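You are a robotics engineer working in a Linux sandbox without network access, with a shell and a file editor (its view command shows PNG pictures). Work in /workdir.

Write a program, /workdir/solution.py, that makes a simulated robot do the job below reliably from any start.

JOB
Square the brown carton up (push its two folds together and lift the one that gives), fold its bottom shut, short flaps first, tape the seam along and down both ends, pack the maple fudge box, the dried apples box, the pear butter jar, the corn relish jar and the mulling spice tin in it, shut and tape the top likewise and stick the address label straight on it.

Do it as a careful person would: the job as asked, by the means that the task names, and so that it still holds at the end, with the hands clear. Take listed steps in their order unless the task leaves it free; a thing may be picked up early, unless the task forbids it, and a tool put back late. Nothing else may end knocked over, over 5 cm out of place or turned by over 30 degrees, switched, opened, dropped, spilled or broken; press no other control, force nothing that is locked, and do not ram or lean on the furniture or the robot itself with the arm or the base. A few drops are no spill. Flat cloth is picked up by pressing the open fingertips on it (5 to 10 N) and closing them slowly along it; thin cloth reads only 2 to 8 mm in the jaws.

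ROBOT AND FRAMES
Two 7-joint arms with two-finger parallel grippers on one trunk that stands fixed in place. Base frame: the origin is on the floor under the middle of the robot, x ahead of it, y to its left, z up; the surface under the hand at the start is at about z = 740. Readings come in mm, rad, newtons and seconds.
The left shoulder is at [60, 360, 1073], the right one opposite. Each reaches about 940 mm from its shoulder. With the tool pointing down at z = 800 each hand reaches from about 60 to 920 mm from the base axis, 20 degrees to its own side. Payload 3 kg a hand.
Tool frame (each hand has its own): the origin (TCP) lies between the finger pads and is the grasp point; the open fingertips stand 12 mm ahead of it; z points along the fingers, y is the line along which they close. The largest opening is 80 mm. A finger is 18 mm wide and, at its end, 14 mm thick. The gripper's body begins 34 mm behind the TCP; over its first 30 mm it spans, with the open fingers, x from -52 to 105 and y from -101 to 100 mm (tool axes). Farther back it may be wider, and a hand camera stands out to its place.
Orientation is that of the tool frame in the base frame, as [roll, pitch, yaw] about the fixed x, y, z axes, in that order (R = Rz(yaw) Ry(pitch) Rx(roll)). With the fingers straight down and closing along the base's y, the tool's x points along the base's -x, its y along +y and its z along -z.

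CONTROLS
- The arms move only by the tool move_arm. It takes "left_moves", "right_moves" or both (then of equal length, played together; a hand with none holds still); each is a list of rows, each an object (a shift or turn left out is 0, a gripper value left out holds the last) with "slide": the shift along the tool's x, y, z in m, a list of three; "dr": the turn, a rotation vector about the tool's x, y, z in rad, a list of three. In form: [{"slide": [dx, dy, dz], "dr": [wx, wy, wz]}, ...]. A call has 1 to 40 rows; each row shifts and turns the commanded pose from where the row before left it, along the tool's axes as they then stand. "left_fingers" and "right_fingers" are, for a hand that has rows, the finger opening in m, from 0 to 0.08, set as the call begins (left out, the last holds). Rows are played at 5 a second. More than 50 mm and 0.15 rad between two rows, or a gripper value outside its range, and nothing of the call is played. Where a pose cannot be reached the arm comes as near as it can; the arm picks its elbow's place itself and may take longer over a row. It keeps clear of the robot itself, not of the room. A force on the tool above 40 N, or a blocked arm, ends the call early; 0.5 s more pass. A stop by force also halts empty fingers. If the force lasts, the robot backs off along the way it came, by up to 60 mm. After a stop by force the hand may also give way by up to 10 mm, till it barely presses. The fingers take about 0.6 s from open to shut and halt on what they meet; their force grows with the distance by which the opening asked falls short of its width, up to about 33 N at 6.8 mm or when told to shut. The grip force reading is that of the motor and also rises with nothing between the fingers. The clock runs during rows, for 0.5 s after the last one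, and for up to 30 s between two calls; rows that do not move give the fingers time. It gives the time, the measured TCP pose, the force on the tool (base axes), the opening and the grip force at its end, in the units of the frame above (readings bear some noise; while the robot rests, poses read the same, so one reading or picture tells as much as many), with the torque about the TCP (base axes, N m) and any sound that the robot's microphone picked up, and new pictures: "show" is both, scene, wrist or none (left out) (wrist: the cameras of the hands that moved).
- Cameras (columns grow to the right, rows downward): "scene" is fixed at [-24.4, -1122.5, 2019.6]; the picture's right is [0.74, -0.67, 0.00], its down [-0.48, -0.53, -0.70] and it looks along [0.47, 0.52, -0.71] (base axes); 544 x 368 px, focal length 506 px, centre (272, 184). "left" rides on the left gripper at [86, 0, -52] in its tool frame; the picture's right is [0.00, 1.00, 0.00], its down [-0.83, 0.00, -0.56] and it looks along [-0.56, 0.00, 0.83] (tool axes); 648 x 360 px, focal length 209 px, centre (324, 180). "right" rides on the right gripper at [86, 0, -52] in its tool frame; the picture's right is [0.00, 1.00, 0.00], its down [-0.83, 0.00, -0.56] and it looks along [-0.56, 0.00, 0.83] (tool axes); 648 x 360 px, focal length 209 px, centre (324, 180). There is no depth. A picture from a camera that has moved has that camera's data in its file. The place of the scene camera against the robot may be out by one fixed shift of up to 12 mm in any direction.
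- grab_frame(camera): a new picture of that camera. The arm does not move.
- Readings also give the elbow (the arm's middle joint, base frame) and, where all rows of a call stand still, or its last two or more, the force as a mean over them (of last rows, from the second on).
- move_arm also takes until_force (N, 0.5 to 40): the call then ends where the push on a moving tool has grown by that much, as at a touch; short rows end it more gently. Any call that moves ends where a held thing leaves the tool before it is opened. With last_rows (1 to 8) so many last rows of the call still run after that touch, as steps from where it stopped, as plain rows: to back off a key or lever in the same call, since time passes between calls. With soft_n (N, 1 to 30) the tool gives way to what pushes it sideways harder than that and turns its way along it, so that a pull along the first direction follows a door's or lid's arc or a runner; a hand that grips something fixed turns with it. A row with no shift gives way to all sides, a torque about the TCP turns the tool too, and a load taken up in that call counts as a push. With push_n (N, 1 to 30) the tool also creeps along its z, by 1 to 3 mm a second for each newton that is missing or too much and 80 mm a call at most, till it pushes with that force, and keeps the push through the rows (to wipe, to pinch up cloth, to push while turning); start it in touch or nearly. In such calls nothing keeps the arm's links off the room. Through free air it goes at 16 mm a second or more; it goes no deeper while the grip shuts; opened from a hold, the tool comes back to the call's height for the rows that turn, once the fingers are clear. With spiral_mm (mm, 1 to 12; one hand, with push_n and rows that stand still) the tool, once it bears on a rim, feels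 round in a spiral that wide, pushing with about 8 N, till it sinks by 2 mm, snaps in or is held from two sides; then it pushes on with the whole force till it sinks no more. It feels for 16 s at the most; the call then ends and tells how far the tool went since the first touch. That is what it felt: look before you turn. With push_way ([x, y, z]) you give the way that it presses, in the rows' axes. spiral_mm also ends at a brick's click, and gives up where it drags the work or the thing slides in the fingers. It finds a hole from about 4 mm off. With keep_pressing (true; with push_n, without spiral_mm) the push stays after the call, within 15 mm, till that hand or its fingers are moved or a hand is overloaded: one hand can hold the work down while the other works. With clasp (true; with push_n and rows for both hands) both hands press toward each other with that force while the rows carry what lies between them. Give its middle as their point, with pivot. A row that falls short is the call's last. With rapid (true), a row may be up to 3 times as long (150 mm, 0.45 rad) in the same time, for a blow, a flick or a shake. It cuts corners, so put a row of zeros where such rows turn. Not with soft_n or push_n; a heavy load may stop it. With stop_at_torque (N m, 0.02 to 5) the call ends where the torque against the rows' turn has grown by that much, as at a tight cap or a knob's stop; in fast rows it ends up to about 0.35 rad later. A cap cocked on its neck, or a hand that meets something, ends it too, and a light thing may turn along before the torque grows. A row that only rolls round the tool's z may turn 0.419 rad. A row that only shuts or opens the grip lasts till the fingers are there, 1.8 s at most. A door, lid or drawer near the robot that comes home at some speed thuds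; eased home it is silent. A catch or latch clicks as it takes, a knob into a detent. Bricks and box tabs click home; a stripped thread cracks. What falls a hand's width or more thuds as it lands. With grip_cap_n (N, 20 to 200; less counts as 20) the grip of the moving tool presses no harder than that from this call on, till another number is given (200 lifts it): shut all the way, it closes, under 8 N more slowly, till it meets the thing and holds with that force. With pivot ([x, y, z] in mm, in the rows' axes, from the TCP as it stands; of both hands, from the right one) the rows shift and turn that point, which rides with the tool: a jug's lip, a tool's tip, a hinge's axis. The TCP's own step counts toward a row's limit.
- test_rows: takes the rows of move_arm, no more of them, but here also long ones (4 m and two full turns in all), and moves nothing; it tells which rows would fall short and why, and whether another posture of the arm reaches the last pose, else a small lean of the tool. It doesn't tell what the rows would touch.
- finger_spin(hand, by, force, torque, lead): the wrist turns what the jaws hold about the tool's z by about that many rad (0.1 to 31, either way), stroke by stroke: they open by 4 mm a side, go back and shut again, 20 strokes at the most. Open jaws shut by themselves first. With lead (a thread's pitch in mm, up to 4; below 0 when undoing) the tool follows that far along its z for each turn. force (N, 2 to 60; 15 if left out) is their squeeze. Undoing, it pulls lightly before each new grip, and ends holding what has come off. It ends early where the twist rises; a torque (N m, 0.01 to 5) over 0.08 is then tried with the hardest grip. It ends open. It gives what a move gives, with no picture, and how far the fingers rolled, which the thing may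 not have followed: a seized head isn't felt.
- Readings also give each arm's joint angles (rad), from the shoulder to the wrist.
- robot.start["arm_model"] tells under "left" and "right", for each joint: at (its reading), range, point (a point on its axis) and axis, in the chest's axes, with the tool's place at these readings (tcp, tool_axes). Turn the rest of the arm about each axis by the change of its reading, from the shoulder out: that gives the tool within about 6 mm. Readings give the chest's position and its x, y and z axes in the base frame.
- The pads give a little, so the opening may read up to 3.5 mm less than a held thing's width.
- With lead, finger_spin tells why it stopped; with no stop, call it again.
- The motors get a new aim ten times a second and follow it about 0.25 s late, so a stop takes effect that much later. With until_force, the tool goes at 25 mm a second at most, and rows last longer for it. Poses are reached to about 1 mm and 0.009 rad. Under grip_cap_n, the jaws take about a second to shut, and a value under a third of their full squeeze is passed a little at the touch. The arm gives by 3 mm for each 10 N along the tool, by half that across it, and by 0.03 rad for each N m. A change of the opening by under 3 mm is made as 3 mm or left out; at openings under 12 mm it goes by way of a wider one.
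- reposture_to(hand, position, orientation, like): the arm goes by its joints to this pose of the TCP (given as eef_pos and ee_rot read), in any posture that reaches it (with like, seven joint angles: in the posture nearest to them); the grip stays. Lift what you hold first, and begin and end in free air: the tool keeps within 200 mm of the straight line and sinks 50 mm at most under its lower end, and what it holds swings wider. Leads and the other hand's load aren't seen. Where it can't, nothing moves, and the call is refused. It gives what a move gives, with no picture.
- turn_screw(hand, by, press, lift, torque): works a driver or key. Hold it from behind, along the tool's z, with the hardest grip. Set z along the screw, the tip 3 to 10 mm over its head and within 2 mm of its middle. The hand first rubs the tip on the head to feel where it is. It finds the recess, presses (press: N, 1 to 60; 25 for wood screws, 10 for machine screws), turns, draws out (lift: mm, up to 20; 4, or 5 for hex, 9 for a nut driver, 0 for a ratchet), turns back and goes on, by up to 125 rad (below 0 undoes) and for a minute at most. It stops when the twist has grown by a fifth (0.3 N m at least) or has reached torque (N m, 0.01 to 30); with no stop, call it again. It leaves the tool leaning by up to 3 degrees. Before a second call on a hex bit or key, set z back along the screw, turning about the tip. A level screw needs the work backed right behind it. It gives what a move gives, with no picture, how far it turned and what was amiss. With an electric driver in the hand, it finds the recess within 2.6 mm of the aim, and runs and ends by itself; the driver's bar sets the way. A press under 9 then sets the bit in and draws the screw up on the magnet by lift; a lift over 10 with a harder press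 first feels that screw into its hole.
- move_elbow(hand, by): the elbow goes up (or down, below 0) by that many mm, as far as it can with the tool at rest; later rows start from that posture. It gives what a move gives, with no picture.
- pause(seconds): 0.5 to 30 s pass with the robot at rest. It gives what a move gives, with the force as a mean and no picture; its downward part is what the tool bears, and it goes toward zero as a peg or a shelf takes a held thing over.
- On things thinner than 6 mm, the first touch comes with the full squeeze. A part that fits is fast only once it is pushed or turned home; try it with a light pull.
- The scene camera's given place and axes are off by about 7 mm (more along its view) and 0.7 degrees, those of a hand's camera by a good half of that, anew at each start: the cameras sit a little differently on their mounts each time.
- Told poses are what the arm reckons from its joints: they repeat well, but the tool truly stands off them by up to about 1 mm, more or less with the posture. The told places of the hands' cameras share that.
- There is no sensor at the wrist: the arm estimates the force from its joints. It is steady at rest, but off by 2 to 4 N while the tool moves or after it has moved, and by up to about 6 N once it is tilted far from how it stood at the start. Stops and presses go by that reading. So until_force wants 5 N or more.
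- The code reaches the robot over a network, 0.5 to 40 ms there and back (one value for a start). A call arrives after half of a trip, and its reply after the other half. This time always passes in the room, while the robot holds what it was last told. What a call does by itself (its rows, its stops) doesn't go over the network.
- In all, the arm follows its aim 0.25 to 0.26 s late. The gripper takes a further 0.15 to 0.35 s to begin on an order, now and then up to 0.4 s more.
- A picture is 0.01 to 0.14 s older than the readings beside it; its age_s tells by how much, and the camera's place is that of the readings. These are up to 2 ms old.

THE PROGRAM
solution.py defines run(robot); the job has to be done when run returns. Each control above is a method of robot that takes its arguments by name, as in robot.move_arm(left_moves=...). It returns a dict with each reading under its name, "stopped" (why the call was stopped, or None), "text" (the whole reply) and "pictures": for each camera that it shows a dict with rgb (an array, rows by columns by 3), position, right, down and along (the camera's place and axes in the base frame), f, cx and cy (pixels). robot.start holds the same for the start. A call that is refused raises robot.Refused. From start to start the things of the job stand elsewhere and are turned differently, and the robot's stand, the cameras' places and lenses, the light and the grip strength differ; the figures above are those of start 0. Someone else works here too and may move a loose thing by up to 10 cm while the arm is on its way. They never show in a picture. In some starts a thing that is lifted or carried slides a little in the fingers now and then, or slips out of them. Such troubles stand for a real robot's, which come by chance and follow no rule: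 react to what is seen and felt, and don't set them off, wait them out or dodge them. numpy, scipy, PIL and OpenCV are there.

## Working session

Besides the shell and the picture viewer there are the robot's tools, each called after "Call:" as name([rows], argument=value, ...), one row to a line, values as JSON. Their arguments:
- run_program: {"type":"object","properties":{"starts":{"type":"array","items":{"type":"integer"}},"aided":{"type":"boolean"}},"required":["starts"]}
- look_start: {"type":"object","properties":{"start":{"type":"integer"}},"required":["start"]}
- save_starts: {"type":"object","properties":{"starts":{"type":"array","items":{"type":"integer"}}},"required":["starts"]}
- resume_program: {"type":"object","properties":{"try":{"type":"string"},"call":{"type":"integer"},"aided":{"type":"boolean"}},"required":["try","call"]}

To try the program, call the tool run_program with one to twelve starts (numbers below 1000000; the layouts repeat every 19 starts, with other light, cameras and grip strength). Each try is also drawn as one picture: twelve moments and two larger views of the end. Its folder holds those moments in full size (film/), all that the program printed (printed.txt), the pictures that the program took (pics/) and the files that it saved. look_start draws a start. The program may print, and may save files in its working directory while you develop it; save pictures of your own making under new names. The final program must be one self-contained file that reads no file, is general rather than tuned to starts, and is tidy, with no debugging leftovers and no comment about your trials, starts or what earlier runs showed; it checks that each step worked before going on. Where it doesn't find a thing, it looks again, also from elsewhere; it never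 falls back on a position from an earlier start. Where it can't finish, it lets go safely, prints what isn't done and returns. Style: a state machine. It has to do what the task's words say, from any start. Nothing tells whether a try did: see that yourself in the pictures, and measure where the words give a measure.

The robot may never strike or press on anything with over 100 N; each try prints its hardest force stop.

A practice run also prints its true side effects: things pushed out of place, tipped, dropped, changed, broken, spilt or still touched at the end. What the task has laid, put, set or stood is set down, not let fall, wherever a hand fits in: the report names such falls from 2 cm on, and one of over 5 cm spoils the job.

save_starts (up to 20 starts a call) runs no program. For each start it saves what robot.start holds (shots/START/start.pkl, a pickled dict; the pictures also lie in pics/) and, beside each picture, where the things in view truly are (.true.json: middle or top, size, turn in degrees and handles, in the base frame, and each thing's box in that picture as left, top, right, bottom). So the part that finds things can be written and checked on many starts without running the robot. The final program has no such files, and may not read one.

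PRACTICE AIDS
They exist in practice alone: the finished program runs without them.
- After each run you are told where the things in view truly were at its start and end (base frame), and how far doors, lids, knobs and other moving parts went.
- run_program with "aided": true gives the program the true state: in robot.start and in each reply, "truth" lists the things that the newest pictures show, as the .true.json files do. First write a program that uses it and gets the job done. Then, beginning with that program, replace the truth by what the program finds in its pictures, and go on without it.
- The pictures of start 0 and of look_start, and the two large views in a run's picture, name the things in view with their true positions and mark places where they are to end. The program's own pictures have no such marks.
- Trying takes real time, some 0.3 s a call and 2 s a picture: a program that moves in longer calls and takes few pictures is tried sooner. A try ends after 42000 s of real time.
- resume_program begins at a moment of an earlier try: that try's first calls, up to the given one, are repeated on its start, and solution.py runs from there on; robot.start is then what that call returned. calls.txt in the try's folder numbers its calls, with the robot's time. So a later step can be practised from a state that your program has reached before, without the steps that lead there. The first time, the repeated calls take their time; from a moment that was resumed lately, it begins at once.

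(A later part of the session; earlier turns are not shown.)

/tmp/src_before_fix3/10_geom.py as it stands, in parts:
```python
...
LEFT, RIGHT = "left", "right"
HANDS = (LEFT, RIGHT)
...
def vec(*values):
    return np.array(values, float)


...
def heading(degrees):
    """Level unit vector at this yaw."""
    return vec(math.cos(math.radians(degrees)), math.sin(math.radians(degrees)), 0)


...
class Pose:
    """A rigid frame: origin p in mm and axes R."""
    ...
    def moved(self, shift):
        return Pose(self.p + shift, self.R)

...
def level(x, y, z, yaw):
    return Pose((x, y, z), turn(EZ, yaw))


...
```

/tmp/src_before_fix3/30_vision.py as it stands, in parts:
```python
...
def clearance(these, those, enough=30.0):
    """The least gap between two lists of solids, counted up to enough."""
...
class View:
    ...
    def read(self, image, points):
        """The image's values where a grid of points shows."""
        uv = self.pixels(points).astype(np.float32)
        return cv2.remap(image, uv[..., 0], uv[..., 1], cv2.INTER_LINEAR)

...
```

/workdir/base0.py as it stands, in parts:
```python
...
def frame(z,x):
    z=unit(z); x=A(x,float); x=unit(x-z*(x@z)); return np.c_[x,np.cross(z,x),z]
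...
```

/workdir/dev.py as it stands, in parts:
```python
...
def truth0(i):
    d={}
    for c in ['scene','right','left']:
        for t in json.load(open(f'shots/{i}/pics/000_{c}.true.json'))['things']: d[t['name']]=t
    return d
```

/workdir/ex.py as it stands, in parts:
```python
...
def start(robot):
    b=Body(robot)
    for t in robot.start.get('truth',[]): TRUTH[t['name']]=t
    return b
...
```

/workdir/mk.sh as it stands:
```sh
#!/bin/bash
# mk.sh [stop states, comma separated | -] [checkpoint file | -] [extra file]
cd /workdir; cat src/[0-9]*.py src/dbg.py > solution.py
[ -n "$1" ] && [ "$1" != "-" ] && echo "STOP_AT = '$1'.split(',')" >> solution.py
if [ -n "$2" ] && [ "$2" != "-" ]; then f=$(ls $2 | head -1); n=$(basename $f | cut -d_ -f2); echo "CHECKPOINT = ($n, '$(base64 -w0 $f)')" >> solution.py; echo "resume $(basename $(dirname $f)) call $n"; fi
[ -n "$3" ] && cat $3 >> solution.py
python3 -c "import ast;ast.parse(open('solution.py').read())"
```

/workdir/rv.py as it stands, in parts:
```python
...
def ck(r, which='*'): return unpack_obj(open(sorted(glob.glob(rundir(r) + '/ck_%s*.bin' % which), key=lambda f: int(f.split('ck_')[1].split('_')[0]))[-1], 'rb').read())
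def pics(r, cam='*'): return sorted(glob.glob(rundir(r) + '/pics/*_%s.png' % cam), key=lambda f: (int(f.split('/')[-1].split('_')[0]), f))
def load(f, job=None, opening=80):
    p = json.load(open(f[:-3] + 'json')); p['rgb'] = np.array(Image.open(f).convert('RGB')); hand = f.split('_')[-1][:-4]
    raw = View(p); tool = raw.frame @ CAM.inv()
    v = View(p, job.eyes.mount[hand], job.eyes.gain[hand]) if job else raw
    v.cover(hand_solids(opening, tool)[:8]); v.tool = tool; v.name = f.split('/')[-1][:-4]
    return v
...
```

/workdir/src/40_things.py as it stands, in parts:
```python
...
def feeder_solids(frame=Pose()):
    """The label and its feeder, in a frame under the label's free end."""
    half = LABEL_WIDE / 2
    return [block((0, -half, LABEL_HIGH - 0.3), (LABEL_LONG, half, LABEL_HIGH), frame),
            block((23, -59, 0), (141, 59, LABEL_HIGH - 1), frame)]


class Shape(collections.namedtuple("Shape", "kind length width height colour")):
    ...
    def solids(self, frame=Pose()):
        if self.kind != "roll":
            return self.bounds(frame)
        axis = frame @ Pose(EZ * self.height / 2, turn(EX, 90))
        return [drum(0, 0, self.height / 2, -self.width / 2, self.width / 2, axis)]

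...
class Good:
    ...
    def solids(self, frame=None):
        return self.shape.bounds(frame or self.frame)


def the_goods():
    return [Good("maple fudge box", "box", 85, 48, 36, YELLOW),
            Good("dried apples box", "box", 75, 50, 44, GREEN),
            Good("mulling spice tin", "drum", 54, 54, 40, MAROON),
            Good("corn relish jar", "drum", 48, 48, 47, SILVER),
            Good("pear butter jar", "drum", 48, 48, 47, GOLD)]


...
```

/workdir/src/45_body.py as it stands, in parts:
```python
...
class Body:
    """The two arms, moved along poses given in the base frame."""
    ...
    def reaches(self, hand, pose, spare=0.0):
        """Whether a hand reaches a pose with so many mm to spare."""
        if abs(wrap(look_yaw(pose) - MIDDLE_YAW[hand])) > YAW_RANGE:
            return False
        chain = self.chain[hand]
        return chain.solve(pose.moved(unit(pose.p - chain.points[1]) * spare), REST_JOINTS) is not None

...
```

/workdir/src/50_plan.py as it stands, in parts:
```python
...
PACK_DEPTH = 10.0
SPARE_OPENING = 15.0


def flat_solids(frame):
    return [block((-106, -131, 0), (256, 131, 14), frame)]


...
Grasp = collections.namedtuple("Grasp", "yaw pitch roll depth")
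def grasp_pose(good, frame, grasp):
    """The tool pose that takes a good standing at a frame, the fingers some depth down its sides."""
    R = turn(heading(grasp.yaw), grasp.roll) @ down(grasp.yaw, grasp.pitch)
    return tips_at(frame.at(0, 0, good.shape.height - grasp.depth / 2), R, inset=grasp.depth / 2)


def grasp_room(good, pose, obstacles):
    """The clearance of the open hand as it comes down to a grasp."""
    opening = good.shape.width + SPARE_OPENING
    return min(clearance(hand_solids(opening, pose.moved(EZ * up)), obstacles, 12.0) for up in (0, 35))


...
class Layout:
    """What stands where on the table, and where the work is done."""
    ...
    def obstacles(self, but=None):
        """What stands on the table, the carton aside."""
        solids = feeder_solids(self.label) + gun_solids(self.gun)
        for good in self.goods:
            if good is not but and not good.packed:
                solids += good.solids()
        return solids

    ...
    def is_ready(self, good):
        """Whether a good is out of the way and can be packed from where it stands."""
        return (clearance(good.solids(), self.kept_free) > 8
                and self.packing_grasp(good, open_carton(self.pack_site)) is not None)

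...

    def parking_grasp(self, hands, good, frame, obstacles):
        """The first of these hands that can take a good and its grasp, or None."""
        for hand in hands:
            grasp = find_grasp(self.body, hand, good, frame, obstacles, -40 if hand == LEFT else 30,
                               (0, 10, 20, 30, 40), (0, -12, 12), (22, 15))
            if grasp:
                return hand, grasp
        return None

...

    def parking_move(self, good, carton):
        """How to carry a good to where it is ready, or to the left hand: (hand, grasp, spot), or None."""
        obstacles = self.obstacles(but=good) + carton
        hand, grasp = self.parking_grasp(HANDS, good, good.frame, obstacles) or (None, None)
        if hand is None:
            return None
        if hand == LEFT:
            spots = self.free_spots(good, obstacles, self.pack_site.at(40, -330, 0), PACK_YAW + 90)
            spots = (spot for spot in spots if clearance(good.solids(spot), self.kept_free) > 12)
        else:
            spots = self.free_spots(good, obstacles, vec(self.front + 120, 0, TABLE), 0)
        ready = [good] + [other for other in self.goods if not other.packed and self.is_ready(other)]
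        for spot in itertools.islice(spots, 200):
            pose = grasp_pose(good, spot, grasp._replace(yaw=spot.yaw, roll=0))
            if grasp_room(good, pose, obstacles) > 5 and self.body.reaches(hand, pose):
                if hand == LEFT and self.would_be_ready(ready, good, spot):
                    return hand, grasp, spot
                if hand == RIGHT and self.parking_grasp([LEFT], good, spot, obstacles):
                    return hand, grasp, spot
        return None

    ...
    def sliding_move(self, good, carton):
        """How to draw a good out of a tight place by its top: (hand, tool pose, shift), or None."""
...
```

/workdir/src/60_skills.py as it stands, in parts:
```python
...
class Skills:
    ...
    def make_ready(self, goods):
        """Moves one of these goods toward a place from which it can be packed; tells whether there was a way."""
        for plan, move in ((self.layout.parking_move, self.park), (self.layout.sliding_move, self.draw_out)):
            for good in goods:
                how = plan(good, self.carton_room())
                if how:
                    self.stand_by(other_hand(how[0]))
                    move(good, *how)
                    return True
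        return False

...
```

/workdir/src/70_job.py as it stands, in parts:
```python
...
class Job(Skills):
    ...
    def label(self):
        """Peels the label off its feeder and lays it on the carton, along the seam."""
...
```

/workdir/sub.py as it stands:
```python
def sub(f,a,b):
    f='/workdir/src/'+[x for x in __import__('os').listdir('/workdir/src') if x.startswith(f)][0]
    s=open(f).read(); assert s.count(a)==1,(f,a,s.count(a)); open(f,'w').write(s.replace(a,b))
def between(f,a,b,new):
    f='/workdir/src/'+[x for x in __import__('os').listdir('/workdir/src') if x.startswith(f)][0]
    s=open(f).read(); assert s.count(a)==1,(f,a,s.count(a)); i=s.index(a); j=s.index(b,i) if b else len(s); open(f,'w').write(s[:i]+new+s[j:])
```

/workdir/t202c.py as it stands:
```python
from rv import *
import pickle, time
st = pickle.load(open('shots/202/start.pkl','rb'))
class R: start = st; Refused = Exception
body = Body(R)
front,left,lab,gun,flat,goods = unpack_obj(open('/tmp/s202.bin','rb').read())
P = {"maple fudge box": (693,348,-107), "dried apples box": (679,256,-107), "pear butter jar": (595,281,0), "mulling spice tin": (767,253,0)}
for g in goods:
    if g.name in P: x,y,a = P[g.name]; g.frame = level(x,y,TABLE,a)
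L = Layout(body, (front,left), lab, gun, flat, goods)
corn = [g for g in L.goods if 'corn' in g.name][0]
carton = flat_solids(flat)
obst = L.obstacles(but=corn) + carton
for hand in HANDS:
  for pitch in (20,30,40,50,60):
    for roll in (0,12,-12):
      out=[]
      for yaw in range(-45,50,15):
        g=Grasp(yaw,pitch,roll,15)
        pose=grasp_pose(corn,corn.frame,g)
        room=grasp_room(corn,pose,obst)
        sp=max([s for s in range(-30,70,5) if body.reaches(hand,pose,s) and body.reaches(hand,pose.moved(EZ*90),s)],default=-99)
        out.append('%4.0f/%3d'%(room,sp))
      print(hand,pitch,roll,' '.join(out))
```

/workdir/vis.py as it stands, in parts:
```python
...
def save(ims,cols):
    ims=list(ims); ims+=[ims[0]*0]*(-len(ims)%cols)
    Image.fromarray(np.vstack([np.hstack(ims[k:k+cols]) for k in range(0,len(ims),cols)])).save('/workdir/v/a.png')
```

```bash
cd /workdir && python3 - <<'EOF'
s=open('t202c.py').read()
s=s[:s.index('for hand in HANDS:')]+'''
for hand in [RIGHT]:
  for pitch in (30,40,50):
    for roll in (0,12,24):
     for depth in (15,11):
      out=[]
      for yaw in range(-15,50,15):
        g=Grasp(yaw,pitch,roll,depth)
        pose=grasp_pose(corn,corn.frame,g)
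        r1=grasp_room(corn,pose,feeder_solids(lab)); r2=grasp_room(corn,pose,carton)
        sp=max([s for s in range(-14,16,2) if body.reaches(hand,pose,s)],default=-99)
        out.append('%4.0f,%3.0f/%3d'%(r1,r2,sp))
      print(hand,pitch,'%2d'%roll,depth,' '.join(out))
'''
open('t202d.py','w').write(s)
EOF
python3 t202d.py; grep -n "depth=\|pitch=40\|pitch=30" runs/10[4-7]*/log.txt | head
```

```text
right 30  0 15   -8, 12/-99   -8, 12/-12   -6, 12/ -6    1, 12/ -8   10, 12/-12
right 30  0 11   -5, 12/-99   -5, 12/-10   -2, 12/ -6    4, 12/ -6   12, 12/-10
right 30 12 15    3, 12/ -6    6, 12/ -4    7, 12/ -4   12, 12/-12   12, 12/-99
right 30 12 11    7, 12/ -4    7, 12/ -2    9, 12/ -4   12, 12/-10   12, 12/-99
right 30 24 15   12,  8/  4   12, 12/  2   12, 12/ -4   12, 12/-99   12, 12/-99
right 30 24 11   12, 11/  6   12, 12/  4   12, 12/ -2   12, 12/-99   12, 12/-99
right 40  0 15  -15, 12/-10  -11, 12/  2  -10, 10/  6    2, -3/  6   12, -3/  0
right 40  0 11  -12, 12/ -8  -10, 12/  4   -9, 11/  8    5,  0/  8   12,  0/  2
right 40 12 15   -2, 12/  2    2, 12/  6    1, 12/  6   12, -6/  2   12, -6/ -8
right 40 12 11    1, 12/  4    4, 12/ 10    4, 12/ 10   12, -2/  4   12, -2/ -6
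right 40 24 15    9,  2/  8   12,  7/ 10   12, 12/  8   12, -6/ -2   12, -7/-99
right 40 24 11   10,  5/ 12   12,  9/ 12   12, 12/ 10   12, -4/  0   12, -4/-99
right 50  0 15  -22, 12/ -2  -13, 12/  8   -9,  9/ 10    4,-14/ 10   12, -7/  8
right 50  0 11  -19, 12/  0  -12, 12/ 10  -11,  9/ 12    8,-12/ 12   12, -7/ 10
right 50 12 15   -8, 12/  6   -4, 12/ 10   -2, 11/ 10   12,-14/ 10   12, -6/  2
right 50 12 11   -5, 12/  8   -1, 12/ 12    1, 11/ 12   12,-12/ 12   12, -6/  4
right 50 24 15    2, -5/ 10    9, -1/ 10    9,  4/ 10   12, -9/  8   12, -7/ -6
right 50 24 11    3, -2/ 12    9,  2/ 12   12,  7/ 12   12, -8/ 10   12, -7/ -4
```

```bash
cd /workdir && cat > e.py <<'EOF'
from sub import *
sub('50','''    def parking_grasp(self, hands, good, frame, obstacles):''','''    def parking_grasp(self, hands, good, frame, obstacles, rolls=PLAIN_ROLLS):''')
sub('50','''                               (0, 10, 20, 30, 40), (0, -12, 12), (22, 15))''','''                               (0, 10, 20, 30, 40), rolls, (22, 15))''')
sub('50','''    def parking_move(self, good, carton):''','''    def parking_move(self, good, carton, rolls=PLAIN_ROLLS):''')
sub('50','''self.parking_grasp(HANDS, good, good.frame, obstacles) or (None, None)''','''self.parking_grasp(HANDS, good, good.frame, obstacles, rolls) or (None, None)''')
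sub('50','''SPARE_OPENING = 15.0
''','''SPARE_OPENING = 15.0
# How far a hand may lean to one side to take a good: as a rule, and where nothing else will do.
PLAIN_ROLLS, STEEP_ROLLS = (0, -12, 12), (-17, 17)
''')
sub('60','''        for plan, move in ((self.layout.parking_move, self.park), (self.layout.sliding_move, self.draw_out)):
''','''        parking, sliding = self.layout.parking_move, self.layout.sliding_move
        steep = functools.partial(parking, rolls=STEEP_ROLLS)
        for plan, move in ((parking, self.park), (sliding, self.draw_out), (steep, self.park)):
''')
EOF
python3 e.py && ./mk.sh drag - && ls *.py | tr '\n' ' '
```

```text
base0.py dev.py e.py e0.py e1.py e2.py e3.py e4.py e5.py e6.py ex.py fake.py final_v1.py h_bs.py h_chop.py h_dab.py h_deep.py h_lean.py h_old.py h_reach.py h_skew.py h_start.py h_top.py lay.py off.py offline.py plan_test.py rv.py solution.py strip.py sub.py t202.py t202b.py t202c.py t202d.py t_goods.py t_hang.py t_survey.py t_tape.py vis.py vw.py 
```

Call:
run_program(starts=[202], aided=true)

```text
start 202: the program ran to its end; ended at 254 s after 105 calls; force stops 0; side effects: none; picture: runs/111_start202/film.png
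truly, at the start (base frame, mm): brown carton middle [712.0, -206.0, 742.0], turned -82.0 degrees; maple fudge box middle [730.0, 4.0, 758.0], turned -95.0 degrees; brown carton inside top [663.0, -214.0, 818.0], turned -82.0 degrees; dried apples box middle [736.0, 147.0, 762.0], turned -103.0 degrees; pear butter jar middle [646.0, 13.0, 763.0], turned -96.0 degrees; corn relish jar middle [887.0, -32.0, 763.0], turned 77.0 degrees; mulling spice tin middle [593.0, 145.0, 760.0], turned -41.0 degrees; address label middle [860.0, 97.0, 815.0], turned -60.0 degrees; brown carton back bottom flap middle [641.0, -368.0, 751.0], turned to 0.0 degrees (shut 90.0, open 0.0); brown carton front bottom flap middle [619.0, -220.0, 742.0], turned to 0.0 degrees (shut 90.0, open 0.0); brown carton right bottom flap middle [649.0, -397.0, 744.0], turned to -0.0 degrees (shut 90.0, open 0.0); brown carton left bottom flap middle [619.0, -189.0, 748.0], turned to 0.0 degrees (shut 90.0, open 0.0); brown carton back wall middle [733.0, -355.0, 751.0], turned to 178.0 degrees (shut 90.0, open 0.0); brown carton right wall middle [738.0, -385.0, 744.0], turned to 2.0 degrees (shut 90.0, open 0.0); label feeder middle [883.0, 110.0, 777.0], turned -60.0 degrees; brown carton left wall middle [708.0, -177.0, 748.0], turned to 2.0 degrees (shut 90.0, open 0.0)
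truly, at the end (base frame, mm): brown carton middle [712.0, -206.0, 742.0], turned -82.0 degrees; maple fudge box middle [583.0, 191.0, 758.0], turned -107.0 degrees; brown carton inside top [663.0, -214.0, 818.0], turned -82.0 degrees; dried apples box middle [679.0, 257.0, 762.0], turned -107.0 degrees; pear butter jar middle [595.0, 280.0, 763.0], turned -163.0 degrees; corn relish jar middle [690.0, 331.0, 764.0], turned -108.0 degrees; mulling spice tin middle [766.0, 254.0, 760.0], turned -108.0 degrees; address label middle [860.0, 97.0, 815.0], turned -60.0 degrees; label feeder middle [883.0, 110.0, 777.0], turned -60.0 degrees; brown carton back bottom flap middle [641.0, -368.0, 751.0], turned to 0.0 degrees (shut 90.0, open 0.0); brown carton right bottom flap middle [649.0, -397.0, 744.0], turned to -0.0 degrees (shut 90.0, open 0.0); brown carton right wall middle [738.0, -385.0, 744.0], turned to 2.0 degrees (shut 90.0, open 0.0); brown carton back wall middle [733.0, -355.0, 751.0], turned to 178.0 degrees (shut 90.0, open 0.0); red tape gun middle [804.0, -558.0, 769.0], turned 26.0 degrees; brown carton front bottom flap middle [619.0, -220.0, 742.0], turned to 0.0 degrees (shut 90.0, open 0.0); brown carton left bottom flap middle [619.0, -189.0, 748.0], turned to 0.0 degrees (shut 90.0, open 0.0)
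truly, parts that move: brown carton back bottom flap turns from 90 (shut) to 0 (open) degrees: 0 at the start, 0 to 0 on the way, 0 at the end; brown carton front bottom flap turns from 90 (shut) to 0 (open) degrees: 0 at the start, 0 to 0 on the way, 0 at the end; brown carton right bottom flap turns from 90 (shut) to 0 (open) degrees: -0 at the start, -0 to -0 on the way, -0 at the end; brown carton left bottom flap turns from 90 (shut) to 0 (open) degrees: 0 at the start, 0 to 0 on the way, 0 at the end; brown carton back wall turns from 90 (shut) to 0 (open) degrees: 178 at the start, 178 to 178 on the way, 178 at the end; brown carton right wall turns from 90 (shut) to 0 (open) degrees: 2 at the start, 2 to 2 on the way, 2 at the end; brown carton left wall turns from 90 (shut) to 0 (open) degrees: 2 at the start, 2 to 2 on the way, 2 at the end; brown carton back top flap turns from 90 (shut) to 0 (open) degrees: 0 at the start, 0 to 0 on the way, 0 at the end
clear: a move was cut short: stopped in row 4 (left hand): the held thing left the tool; the commanded pose is now the measured one
ended #105 t=254
```

```bash
cd /workdir; cut -c1-230 runs/111_start202/log.txt | sed -n '1,8p;55,125p'
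```

```text
== survey #0 t=0 [15 20  3 99 -1 60 19] [  2  -5   3 138   0  46   4]
  #1 t=2 L[ 619  150 1010] e[-0.8  0.1  0.2] F[-0.6  0.   1.5] w79.9 R[ 620 -380 1010] e[-0.5 -0.2 -0.3] F[-1.2  2.7  0.8] w79.9 
  #4 t=5 L[700 129 959] e[ 0.3 -0.6 -0.7] F[-0.9  0.1  1.2] w79.9 R[ 700 -480  961] e[ 0.1 -0.2  1.1] F[-2.1  1.   1.8] w79.9 
  #7 t=10 L[620 -19 961] e[-0.2  0.9  0.9] F[-1.1  0.   1.1] w79.9 R[ 700 -450  960] e[ 0.1  0.5 -0.2] F[-1.5  1.1  2.8] w79.9 
 > edges 539.0 449.0 sites [ 636. -125.] [624. -70.] label [58.2 -1.3 75. ] yaw-90 tilt0 flat [ 0.2 -0.8  2. ] yaw-0 tilt0 gun [ 1.1 -5.8 29. ] yaw+2 tilt0 [-0.7 -1.3 1 [-0.4 -1.4 2 [ 1.6  0.2 2 [ 0.6 -2.4 2 [ 0.6 -0.8 2
   (29 s)
== clear #9 t=10 [39 28 -5 94 -2 57 96] [-20  23  12 103   0  53 -88]
  #10 t=29 R[ 540 -480 1061] e[-0.2 -0.4  0.7] F[-0.1  1.7  1.6] w79.9 
  #51 t=108 L[582 190 786] e[-0.7 -0.2 -0.5] F[-0.6  1.4  0.2] w46.4 
  #52 t=110 L[582 191 766] e[-0.5  0.1  1.6] F[0.4 1.6 0.3] w46.4 stopped in row 8 (left hand): the force on the tool changed by as much as was asked; the commanded pose now lies on the row's line, as far along as the tool got
  #53 t=111 L[582 191 766] e[0. 0. 0.] F[0.2 1.3 0.7] w63.4 
  #54 t=113 L[582 191 830] e[-0.3  0.3 -0.4] F[-0.5  0.   0.8] w63.4 
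 >#55 see_good maple  [581.4 191.7] true [ 0.2  1.7 18. ] yaw-0 tilt0 sc0.65 0.4s
   (32 s)
== clear #55 t=113 [-16  27  32 126 -27  33 -69] [ -8  -8  -5 129   0  58 -13]
  #56 t=136 L[ 520  330 1060] e[-0.4  0.2  0.1] F[0.2 0.9 1.4] w79.9 
  #57 t=138 repose L[ 520  330 1060] e[0.7 0.  0. ] F[ 0.2 -0.2  1.6] w79.9 
  #58 t=143 R[884 -30 834] e[-0.4 -0.   0.8] F[-2.7  1.1  2.9] w63.0 
 >#59 see_good corn   [885.6 -31.6] true [ 1.4 -0.4 23. ] yaw+77 tilt0 sc0.25 0.3s
  #60 t=146 R[883 -32 783] e[-0.   0.2 -0.4] F[-1.2  1.   4.4] w63.0 
  #61 t=148 R[883 -32 784] e[0.1 0.5 1.2] F[-0.7  1.8  5.8] w49.3 g21 
  #62 t=150 R[883 -32 807] e[ 0.2  0.6 -0.8] F[-1.9  1.1  0.2] w45.4 
  #63 t=152 R[654   6 808] e[ 1.   0.7 -0.4] F[-1.4  0.   2.3] w45.4 
  #64 t=153 R[653   6 803] e[ 0.4  0.8 -0.5] F[-3.   0.9  2.8] w45.4 
  #65 t=155 R[653   6 789] e[0.2 0.6 7.3] F[-2.4  1.5  2.4] w45.4 stopped in row 8 (right hand): the force on the tool changed by as much as was asked; the commanded pose now lies on the row's line, as far along as the tool got
  #66 t=156 R[653   6 789] e[0.1 0.  0.3] F[-2.6  1.2  3. ] w63.4 
  #67 t=158 R[652   6 854] e[-0.9  0.4  0. ] F[-2.1  0.7  0. ] w63.4 
 >#68 see_good corn   [655.5  11.4] true [ 1.5 -0.4 23. ] yaw+32 tilt0 sc0.65 0.3s
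   (62 s)
== clear #68 t=158 [  2 -13   1 135   0  58   3] [ 59  39 -28 110  -8   9  49]
  #69 t=162 R[ 541 -479 1061] e[0.8 0.8 1.3] F[-1.9  1.6  1.8] w79.9 
  #70 t=164 repose R[ 540 -480 1060] e[-0.8 -0.4 -1.4] F[-1.7  2.3  2.2] w79.9 
  #71 t=168 L[656  11 827] e[ 0.3 -0.2  0.3] F[-1.1 -0.6  0.6] w63.0 
 >#72 see_good corn   [656.7  11. ] true [ 0.3 -0.  23. ] yaw+32 tilt0 sc0.13 0.4s
  #73 t=171 L[656  11 777] e[-0.3  0.4  0.2] F[-1.3  1.1  1. ] w63.0 
  #74 t=174 L[656  11 777] e[-0.3  0.4  0.3] F[-1.2  1.   0.9] w46.8 g21 
  #75 t=175 L[657  11 802] e[-0.1  0.2 -0.3] F[-1.1  1.6 -0.3] w46.8 
  #76 t=177 L[660  47 839] e[ -31.3 -281.7   -0.4] F[-0.9  1.1  0.3] w38.2 stopped in row 4 (left hand): the held thing left the tool; the commanded pose is now the measured one
   (18 s)
== recover #76 t=177 [ 15  39  13  96 -11  44 -12] [ -6  -8  -7 129   0  58 -13]
  #77 t=179 
  #78 t=180 R[ 540 -480 1090] e[-0.2  0.   0.3] F[-2.4  3.1  1.1] w79.9 
  #79 t=180 R[ 540 -480 1090] e[-0.2  0.   0.1] F[-2.5  3.3  1.4] w79.9 
  #80 t=181 repose R[ 540 -480 1060] e[  0.3  -0.1 -29.8] F[-1.8  1.5  2.9] w79.9 
  #81 t=182 L[660  47 869] e[-0.2 -0.4  0.7] F[-0.1  1.4  1.3] w0.4 
  #82 t=183 L[660  48 943] e[-0.2  0.5  0.1] F[-0.5  1.1 -0.2] w0.4 
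  #83 t=186 repose L[ 520  330 1060] e[-140.   282.7  117.1] F[ 0.5  0.1 -0.4] w0.4 
  #84 t=189 L[ 621  149 1010] e[ 0.7 -0.7 -0.2] F[0.2 0.9 0.7] w79.9 R[ 619 -380 1009] e[-0.6 -0.3 -0.8] F[-1.6  2.1  3.1] w79.9 
  #87 t=192 L[700 131 961] e[-0.1  1.4  1.1] F[-0.1 -0.1  0.6] w79.9 R[ 700 -481  960] e[-0.2 -0.6  0.4] F[-1.1  1.   1.8] w79.9 
  #90 t=198 L[620 -21 960] e[ 0.5 -0.7  0.1] F[0.2 0.7 1.3] w79.9 R[ 701 -450  960] e[0.7 0.  0. ] F[-1.5  2.   2.3] w79.9 
 >#92 see_lying [ 713.  -205.3] -81.7 op2 true [ 0.6 -1.1  2. ] yaw-0 tilt0 kw178 lw2 rw2 sc0.50 40.1s
 >#92 see_good maple  [582.  192.1] true [ 0.7  1.2 18. ] yaw+1 tilt0 sc0.70 0.2s
 >#92 see_good dried  [676.9 257.4] true [-0.2  2.1 22. ] yaw-1 tilt0 sc0.73 0.2s
 >#92 see_good pear   [593.1 281. ] true [ 0.4  2.2 23. ] yaw-56 tilt0 sc0.60 0.2s
 >#92 see_good corn  ('roll', 48, 47, 48) [680.7  40.2] true [ 0.1 -1.4 24. ] yaw-4 tilt90 sc0.22 0.5s
 >#92 see_good mulli  [764.2 254. ] true [-0.5  1.7 20. ] yaw-1 tilt0 sc0.57 0.1s
   (63 s)
== clear #92 t=198 [35 28  0 94 -5 57 98] [-19  23  12 103   0  52 -88]
  #93 t=231 R[ 540 -480 1060] e[-0.2  0.5  0. ] F[-0.9  1.4  2.3] w79.9 
  #94 t=232 repose R[ 540 -480 1060] e[ 0.  -0.2  0.2] F[-0.3  2.1  1.6] w79.9 
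  #95 t=237 L[681  40 828] e[ 0.5  0.3 -0.3] F[-1.   0.3  1.6] w60.8 
 >#96 see_good corn  ('roll', 48, 47, 48) [680.2  38.8] true [-0.3  0.  24. ] yaw-1 tilt90 sc0.11 0.5s
  #97 t=240 L[679  39 779] e[-0.8  0.5  0.6] F[-0.2  0.9  0.3] w60.8 
  #98 t=243 L[680  39 779] e[-0.6  0.6  0.7] F[-0.2  1.   0.3] w47.2 g17 
  #99 t=244 L[679  39 803] e[-1.1  0.5  0.1] F[-1.4  1.2 -1.4] w47.2 
  #100 t=248 L[689 329 840] e[-1.2 -0.2  0.2] F[-0.5  0.   1.1] w47.2 
  #101 t=249 L[689 330 798] e[-1.3  0.5  0.1] F[-1.3  0.9  0.5] w47.2 
  #102 t=251 L[689 330 778] e[-1.3  1.1  2.5] F[-0.6  0.7  1.4] w47.2 stopped in row 8 (left hand): the force on the tool changed by as much as was asked; the commanded pose now lies on the row's line, as far along as the tool got
  #103 t=253 L[689 329 778] e[-0.4 -1.1 -0.2] F[-0.4  0.6  1.4] w61.9 
  #104 t=254 L[689 330 843] e[-0.5 -0.5 -0.4] F[-1.3  1.   1.4] w61.9 
 >#105 see_good corn  ('roll', 48, 47, 48) [689.1 331.8] true [ 0.5  1.1 24. ] yaw-3 tilt90 sc0.33 0.5s
   (55 s)
== clear #105 t=254 [-21  35  25 108 -21  41 -89] [-11  -8  -2 129   0  58 -13]
   (0 s)
```

```bash
cd /workdir && cat > t202e.py <<'EOF'
from rv import *
import time
for a,b in zip(pics('109_start202')[3:9], pics('111_start202')[3:9]):
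    print(a[-16:], np.abs(np.array(Image.open(a).convert('RGB'),float)-np.array(Image.open(b).convert('RGB'),float)).mean().round(2), end='; ')
j=ck('111_start202','55_'); L=j.layout
print(L.label.p, L.label.yaw)
corn=[g for g in L.goods if 'corn' in g.name][0]; print(corn.frame.p)
carton=flat_solids(L.flat)
f0=corn.frame
for d in ((0,0),(2,0),(4,0),(0,2),(0,4),(4,4),(-2,2),(0,-3)):
    corn.frame=f0.moved(vec(*d,0))
    obst=L.obstacles(but=corn)+carton
    print(d, L.parking_grasp([RIGHT],corn,corn.frame,obst), L.parking_grasp([RIGHT],corn,corn.frame,obst,STEEP_ROLLS))
EOF
python3 t202e.py | sed 's/np.int64//g'
```

```text
ics/002_left.png 2.25; cs/003_right.png 1.67; ics/006_left.png 6.16; cs/007_right.png 3.92; ics/010_left.png 5.99; cs/011_right.png 5.42; [808.9  69.1 740. ] 29.945357834844888
[886.4 -29.6 740. ]
(0, 0) None ('right', Grasp(yaw=(45), pitch=30, roll=-17, depth=15))
(2, 0) ('right', Grasp(yaw=(375), pitch=40, roll=12, depth=15)) ('right', Grasp(yaw=(375), pitch=40, roll=17, depth=15))
(4, 0) ('right', Grasp(yaw=(375), pitch=40, roll=12, depth=15)) ('right', Grasp(yaw=(375), pitch=40, roll=17, depth=15))
(0, 2) None ('right', Grasp(yaw=(375), pitch=40, roll=17, depth=15))
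(0, 4) None ('right', Grasp(yaw=(375), pitch=40, roll=17, depth=15))
(4, 4) None ('right', Grasp(yaw=(375), pitch=40, roll=17, depth=15))
(-2, 2) ('right', Grasp(yaw=(375), pitch=40, roll=12, depth=15)) ('right', Grasp(yaw=(45), pitch=30, roll=-17, depth=15))
(0, -3) ('right', Grasp(yaw=(375), pitch=40, roll=12, depth=15)) ('right', Grasp(yaw=(45), pitch=30, roll=-17, depth=15))
```

```bash
cd /workdir && cat > ends.py <<'EOF'
import sys, glob
from PIL import Image
rows=[]
for d in sys.argv[1:]:
    d=sorted(glob.glob('/workdir/runs/%s*'%d))[0]
    fs=sorted(glob.glob(d+'/pics/*_left.png')+glob.glob(d+'/pics/*_right.png'), key=lambda f:int(f.split('/')[-1].split('_')[0]))[-2:]
    row=Image.new('RGB',(1296,300))
    for k,f in enumerate(fs):
        row.paste(Image.open(f).convert('RGB').crop((124,60,524,245)).resize((648,300),Image.LANCZOS),(648*k,0))
    rows.append(row)
im=Image.new('RGB',(1296,300*len(rows)))
for k,r in enumerate(rows): im.paste(r,(0,300*k))
im.save('/workdir/ends.png')
EOF
python3 ends.py 109_start200 109_start201 109_start203 109_start204; cat plan_test.py | head -70
```

```text
from dev import truth0
exec(open('vis.py').read().replace('[1-4]*','[1-5]*'))
S0=pickle.load(open('shots/0/start.pkl','rb'))
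class R: start=S0
body=Body(R)
EDGE={0:(540,350),1:(540,350),8:(540,300),9:(540,300),11:(540,300),10:(540,350),13:(590,450),17:(590,450),12:(540,450),15:(540,450),18:(540,450),5:(540,400),14:(540,400)}
ims=[]
for i in range(19):
    T=truth0(i); t0=time.time()
    fr=lambda n:level(*T[n]['centre'][:2],740,T[n]['yaw'])
    goods=the_goods()
    for g in goods: g.frame=fr(g.name)
    e=EDGE.get(i,(540,400))
    L=Layout(body,e,fr('address label')@level(0,0,0,90)@Pose((-57,0,0)),level(720,-760,740,0),fr('brown carton'),goods)
    o=[i]
    for k in range(12):
        todo=[g for g in goods if not L.is_ready(g)]
        if not todo: break
        todo.sort(key=lambda g:-g.frame.p[1])
        for g in todo:
            m=L.parking_move(g,flat_solids(L.flat))
            if m: o.append('%s%s%d/%d/%d'%(g.name[:2],m[0][0].upper(),*m[1][1:])); g.frame=m[2]; break
        else:
            for g in todo:
                m=L.sliding_move(g,flat_solids(L.flat))
                if m: o.append('slide %s %s %s %d'%(g.name[:2],m[0],m[2][:2],m[1].gap(Pose(R=down(look_yaw(m[1]))))[1])); g.frame=g.frame.moved(m[2]); break
            else: o.append('STUCK %s'%[(g.name[:2],g.frame.p[:2]) for g in todo]); break
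    print(*o,round(time.time()-t0),flush=True)
    im=np.full((200,330,3),255,np.uint8); P=lambda p:np.c_[(480-p[:,1])/2.7,(1010-p[:,0])/2.7].astype(np.int32)
    for ss,col in ((L.kept_free,(200,200,200)),(L.obstacles()+flat_solids(L.flat),(0,120,0)),([block((e[0],-900,0),(1200,e[1],1))],(0,0,0))):
        for s in ss: cv2.polylines(im,[cv2.convexHull(P(s.corners))],True,col)
    cv2.putText(im,str(i),(3,14),0,0.5,(0,0,0)); ims.append(im)
save(ims,4)
```

View /workdir/ends.png

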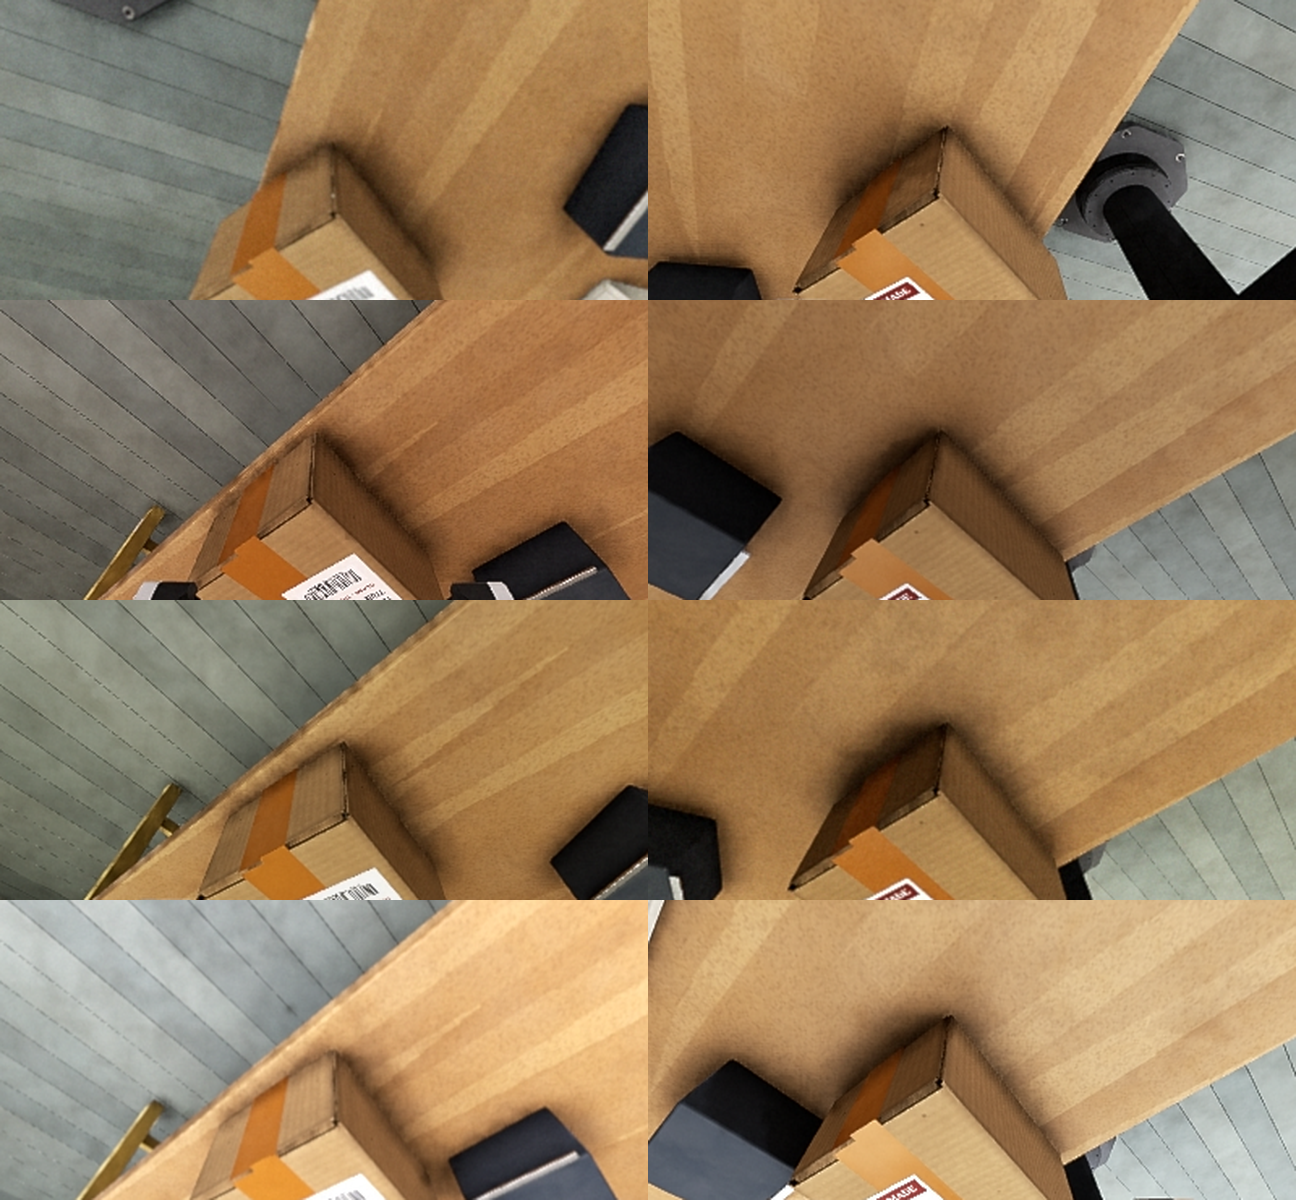

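```bash
cd /workdir && sed -i 's/crop((124,60,524,245)).resize((648,300)/crop((124,130,524,360)).resize((522,300)/; s/(648\*k,0)/(522*k,0)/; s/1296/1044/g' ends.py && python3 ends.py 109_start200 109_start201 109_start203 109_start204
cat > plan_noise.py <<'EOF'
import sys
from dev import truth0
from rv import *
import pickle, time
S0=pickle.load(open('shots/0/start.pkl','rb'))
class R: start=S0
body=Body(R)
EDGE={0:(540,350),1:(540,350),8:(540,300),9:(540,300),11:(540,300),10:(540,350),13:(590,450),17:(590,450),12:(540,450),15:(540,450),18:(540,450),5:(540,400),14:(590,400)}
for seed in map(int,sys.argv[1:]):
  rng=np.random.default_rng(seed)
  for i in range(19):
    T=truth0(i); t0=time.time()
    fr=lambda n:level(*(np.array(T[n]['centre'][:2])+rng.normal(0,1.8,2)),740,T[n]['yaw']+rng.normal(0,0.7))
    goods=the_goods()
    for g in goods: g.frame=fr(g.name)
    e=np.array(EDGE.get(i,(540,400)))+rng.normal(0,1.5,2)
    L=Layout(body,e,fr('address label')@level(0,0,0,90)@Pose((-57,0,0)),level(720,-760,740,0),fr('brown carton'),goods)
    o=[seed,i]
    for k in range(14):
        todo=[g for g in goods if not L.is_ready(g)]
        if not todo: break
        todo.sort(key=lambda g:-g.frame.p[1]); C=flat_solids(L.flat); done=False
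        for kind,plan in (('p',L.parking_move),('slide',L.sliding_move),('STEEP',functools.partial(L.parking_move,rolls=STEEP_ROLLS))):
            for g in todo:
                m=plan(g,C)
                if m:
                    if kind=='slide': o.append('slide-'+g.name[:2]); g.frame=g.frame.moved(m[2])
                    else: o.append('%s%s%s'%('' if kind=='p' else kind,g.name[:2],m[0][0].upper())); g.frame=m[2].moved(np.r_[rng.normal(0,2,2),0])
                    done=True; break
            if done: break
        if not done: o.append('STUCK %s'%[(g.name[:2],g.frame.p[:2]) for g in todo]); break
    print(*o,round(time.time()-t0),flush=True)
EOF
(python3 plan_noise.py 1 2 3 > pn_a.txt 2>&1 &) ; (python3 plan_noise.py 4 5 6 > pn_b.txt 2>&1 &); sleep 240; cat pn_a.txt pn_b.txt
```

```text
1 0 muL drL coL maL peL 1
1 1 drL muL coL peL slide-ma maL 5
1 2 drL coL maL peL 1
1 3 muL coL peL slide-ma maL 4
1 4 muL drL peL maL 1
1 5 muL maL coL peL 1
1 6 coL muL maR maL peL 2
1 7 peL maL muR muL coL 5
1 8 muL drL coL maL peL 1
1 9 drL coL maL 1
1 10 muL peL coL maR maL slide-dr drL 5
1 11 muL drL maL coL peL 1
1 12 drL muL peL maL coR coL 11
1 13 drL muL maL peL 1
1 14 drL coL maL peL 1
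1 15 drL coL peL slide-ma maR maL 5
1 16 drL coL peL maL 1
1 17 maL coL peR peL 8
1 18 peL maL coL 1
2 0 muL drL coL maL peL 1
2 1 drL muL coL peL slide-ma maL 5
2 2 drL coL peL maL 1
2 3 muL coL peL slide-ma maL 4
2 4 muL drL peL maL 1
2 5 muL maL coL peL 1
2 6 coL muL peL maL 2
2 7 peL maL muR muL coL 6
2 8 muL drL coL maL peL 1
2 9 drL coL maL 1
2 10 muL peL coL maR maL slide-dr drL 5
2 11 muL drL maL coL peL 1
2 12 drL muL peL maL coR coL 13
2 13 drL muL maL peL 1
2 14 drL coL maL peL 1
2 15 drL coL peL slide-ma maR maL 5
2 16 drL coL peL maL 1
2 17 maL coL peR peL 8
2 18 coL maL 1
3 0 muL coL drL maL peL 2
3 1 drL muL coL peL slide-ma maL 5
3 2 drL coL maL peL 1
3 3 muL coL peL slide-ma maL 5
3 4 muL drL peL maL 1
3 5 muL maL coL peL 1
3 6 coL muL maR maL peL 2
3 7 peL maL muR muL coL 6
3 8 muL drL coL maL peL 1
3 9 drL coL maL 1
3 10 muL peL coL maR maL slide-dr drL 5
3 11 muL drL maL coL peL 1
3 12 drL muL peL maL coR coL 13
3 13 muL maL peL 1
3 14 drL coL maL peL 1
3 15 drL coL peL STUCK [('ma', array([880.9, -30.5]))] 4
3 16 drL coL peL maL 1
3 17 maL coL peR peL 8
3 18 peL coL maL 1
4 0 muL drL coL maL peL 1
4 1 drL muL coL peL slide-ma maL 5
4 2 drL coL maL peL 1
4 3 muL coL peL slide-ma maL 5
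4 4 muL drL peL maL 1
4 5 muL maL coL peL 1
4 6 coL muL maR maL peL 2
4 7 peL maL muR muL coL 6
4 8 muL drL coL maL peL 1
4 9 drL coL maL 1
4 10 muL peL coL maR maL slide-dr drL 5
4 11 muL drL maL coL peL 1
4 12 drL muL peL maL coR coL 12
4 13 drL muL maL peL 1
4 14 drL coL maL peL 1
4 15 drL coL peL slide-ma maR maL 5
4 16 drL coL peL maL 1
4 17 maL coL peR peL 8
4 18 peL coL maL 1
5 0 muL drL coL maL peL 1
5 1 drL maR maL muL coL peL 4
5 2 drL coL maL peL 1
5 3 muL coL peL slide-dr drL slide-ma maL 6
5 4 muL drL peL maL 1
5 5 muL maL coL peL 1
5 6 coL muL maR maL peL 2
5 7 peL maL muR muL coL 6
5 8 muL drL coL maL peL 1
5 9 drL coL maL 1
5 10 muL peL coL maR maL slide-dr drL 5
5 11 muL drL maL coL peL 1
5 12 drL muL peL maL coR coL 13
5 13 drL muL maL peL 1
5 14 drL coL maL peL 1
5 15 drL coL peL slide-ma maR maL 5
5 16 drL coL peL maL 1
5 17 maL coL peR peL 8
5 18 peL coL maL 1
6 0 muL drL coL maL peL 1
6 1 drL maR maL muL coL peL 3
6 2 drL coL maL peL 1
6 3 muL coL peL slide-ma maL 5
6 4 muL drL peL maL 1
6 5 muL maL coL peL 1
6 6 coL muL maR maL peL 2
6 7 peL maL muR muL coL 6
6 8 muL drL coL maL peL 1
6 9 drL coL maL 1
6 10 muL peL coL maR maL slide-dr drL 5
6 11 muL drL maL coL peL 1
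6 12 drL muL peL maL coR coL 13
6 13 drL muL maL peL 1
6 14 drL coL maL peL 1
6 15 drL coL peL slide-ma maR maL 5
6 16 drL coL peL maL 1
6 17 maL coL peR peL 8
6 18 peL maL coL 1
```

View /workdir/ends.png

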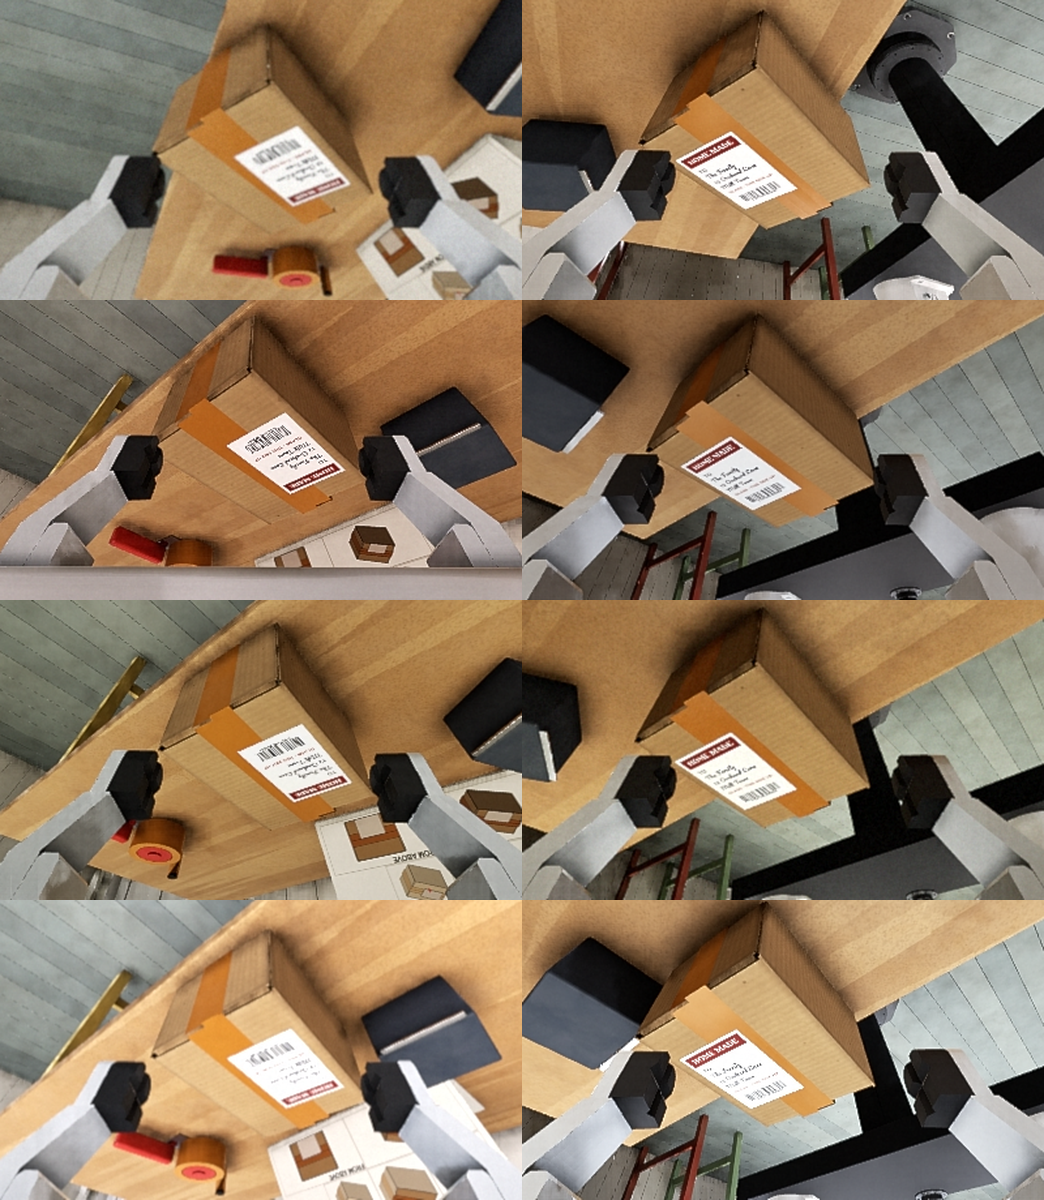

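```bash
cd /workdir && cat > t15.py <<'EOF'
import sys
from dev import truth0
from rv import *
import pickle, time
S0=pickle.load(open('shots/0/start.pkl','rb'))
class R: start=S0
body=Body(R)
T=truth0(15)
print({n:(T[n]['centre'][:2],T[n]['yaw']) for n in ('maple fudge box','address label','brown carton')})
for dx,dy in ((0,0),(3,0),(5,0),(0,4),(4,4),(0,-4),(6,6)):
    fr=lambda n:level(*T[n]['centre'][:2],740,T[n]['yaw'])
    goods=[g for g in the_goods() if 'maple' in g.name]; g=goods[0]; g.frame=fr(g.name).moved(vec(dx,dy,0))
    L=Layout(body,(540,450),fr('address label')@level(0,0,0,90)@Pose((-57,0,0)),level(720,-760,740,0),fr('brown carton'),goods)
    C=flat_solids(L.flat); obstacles=L.obstacles(but=g)+C
    o=[]
    for mm in (55,80,105):
        for side in (0,30,-30,60,-60):
            shift=heading(180+side)*mm
            way=[g.solids(g.frame.moved(shift*share))[0] for share in (0.5,1)]
            c=clearance(way,obstacles)
            o.append('%d%s'%(c,'*' if c>0 and L.parking_grasp(HANDS,g,g.frame.moved(shift),obstacles) else ''))
    m=L.sliding_move(g,C)
    print((dx,dy),'now %.1f'%clearance(g.solids(),obstacles),' '.join(o), m and (m[0],m[1].p.round(),m[2].round()))
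EOF
python3 t15.py
```

```text
{'maple fudge box': ([879.0, -28.0], 4.0), 'address label': ([833.0, 78.0], -91.0), 'brown carton': ([700.0, -202.0], -105.0)}
(0, 0) now 18.6 17 26* -8 14* -27 17 12* -20 -5 -36 18* -2 -30 -14 -36 ('right', array([853., -28., 790.]), array([-48., -28.,   0.]))
(3, 0) now 18.5 18 26* -8 17* -27 17 12* -20 -4 -36 17* -1 -32 -14 -36 None
(5, 0) now 18.5 18 27* -8 17* -27 18 14* -20 -4 -36 18* -1 -32 -14 -36 None
(0, 4) now 14.6 14 26* -12 18* -31 14 16* -24 -1 -36 14* 1* -30 -14 -36 ('right', array([853., -24., 790.]), array([-48., -28.,   0.]))
(4, 4) now 14.5 14 27* -12 18* -30 14 16* -24 0 -36 14* 2* -34 -14 -36 None
(0, -4) now 22.6 21 22* -4 13* -24 21* 9* -16 -6 -36 21* -5 -28 -14 -36 ('right', array([853., -32., 790.]), array([-48., -28.,   0.]))
(6, 6) now 12.5 12 25* -14 20* -33 12 18* -26 1* -36 13* 4* -36 -14 -36 None
```

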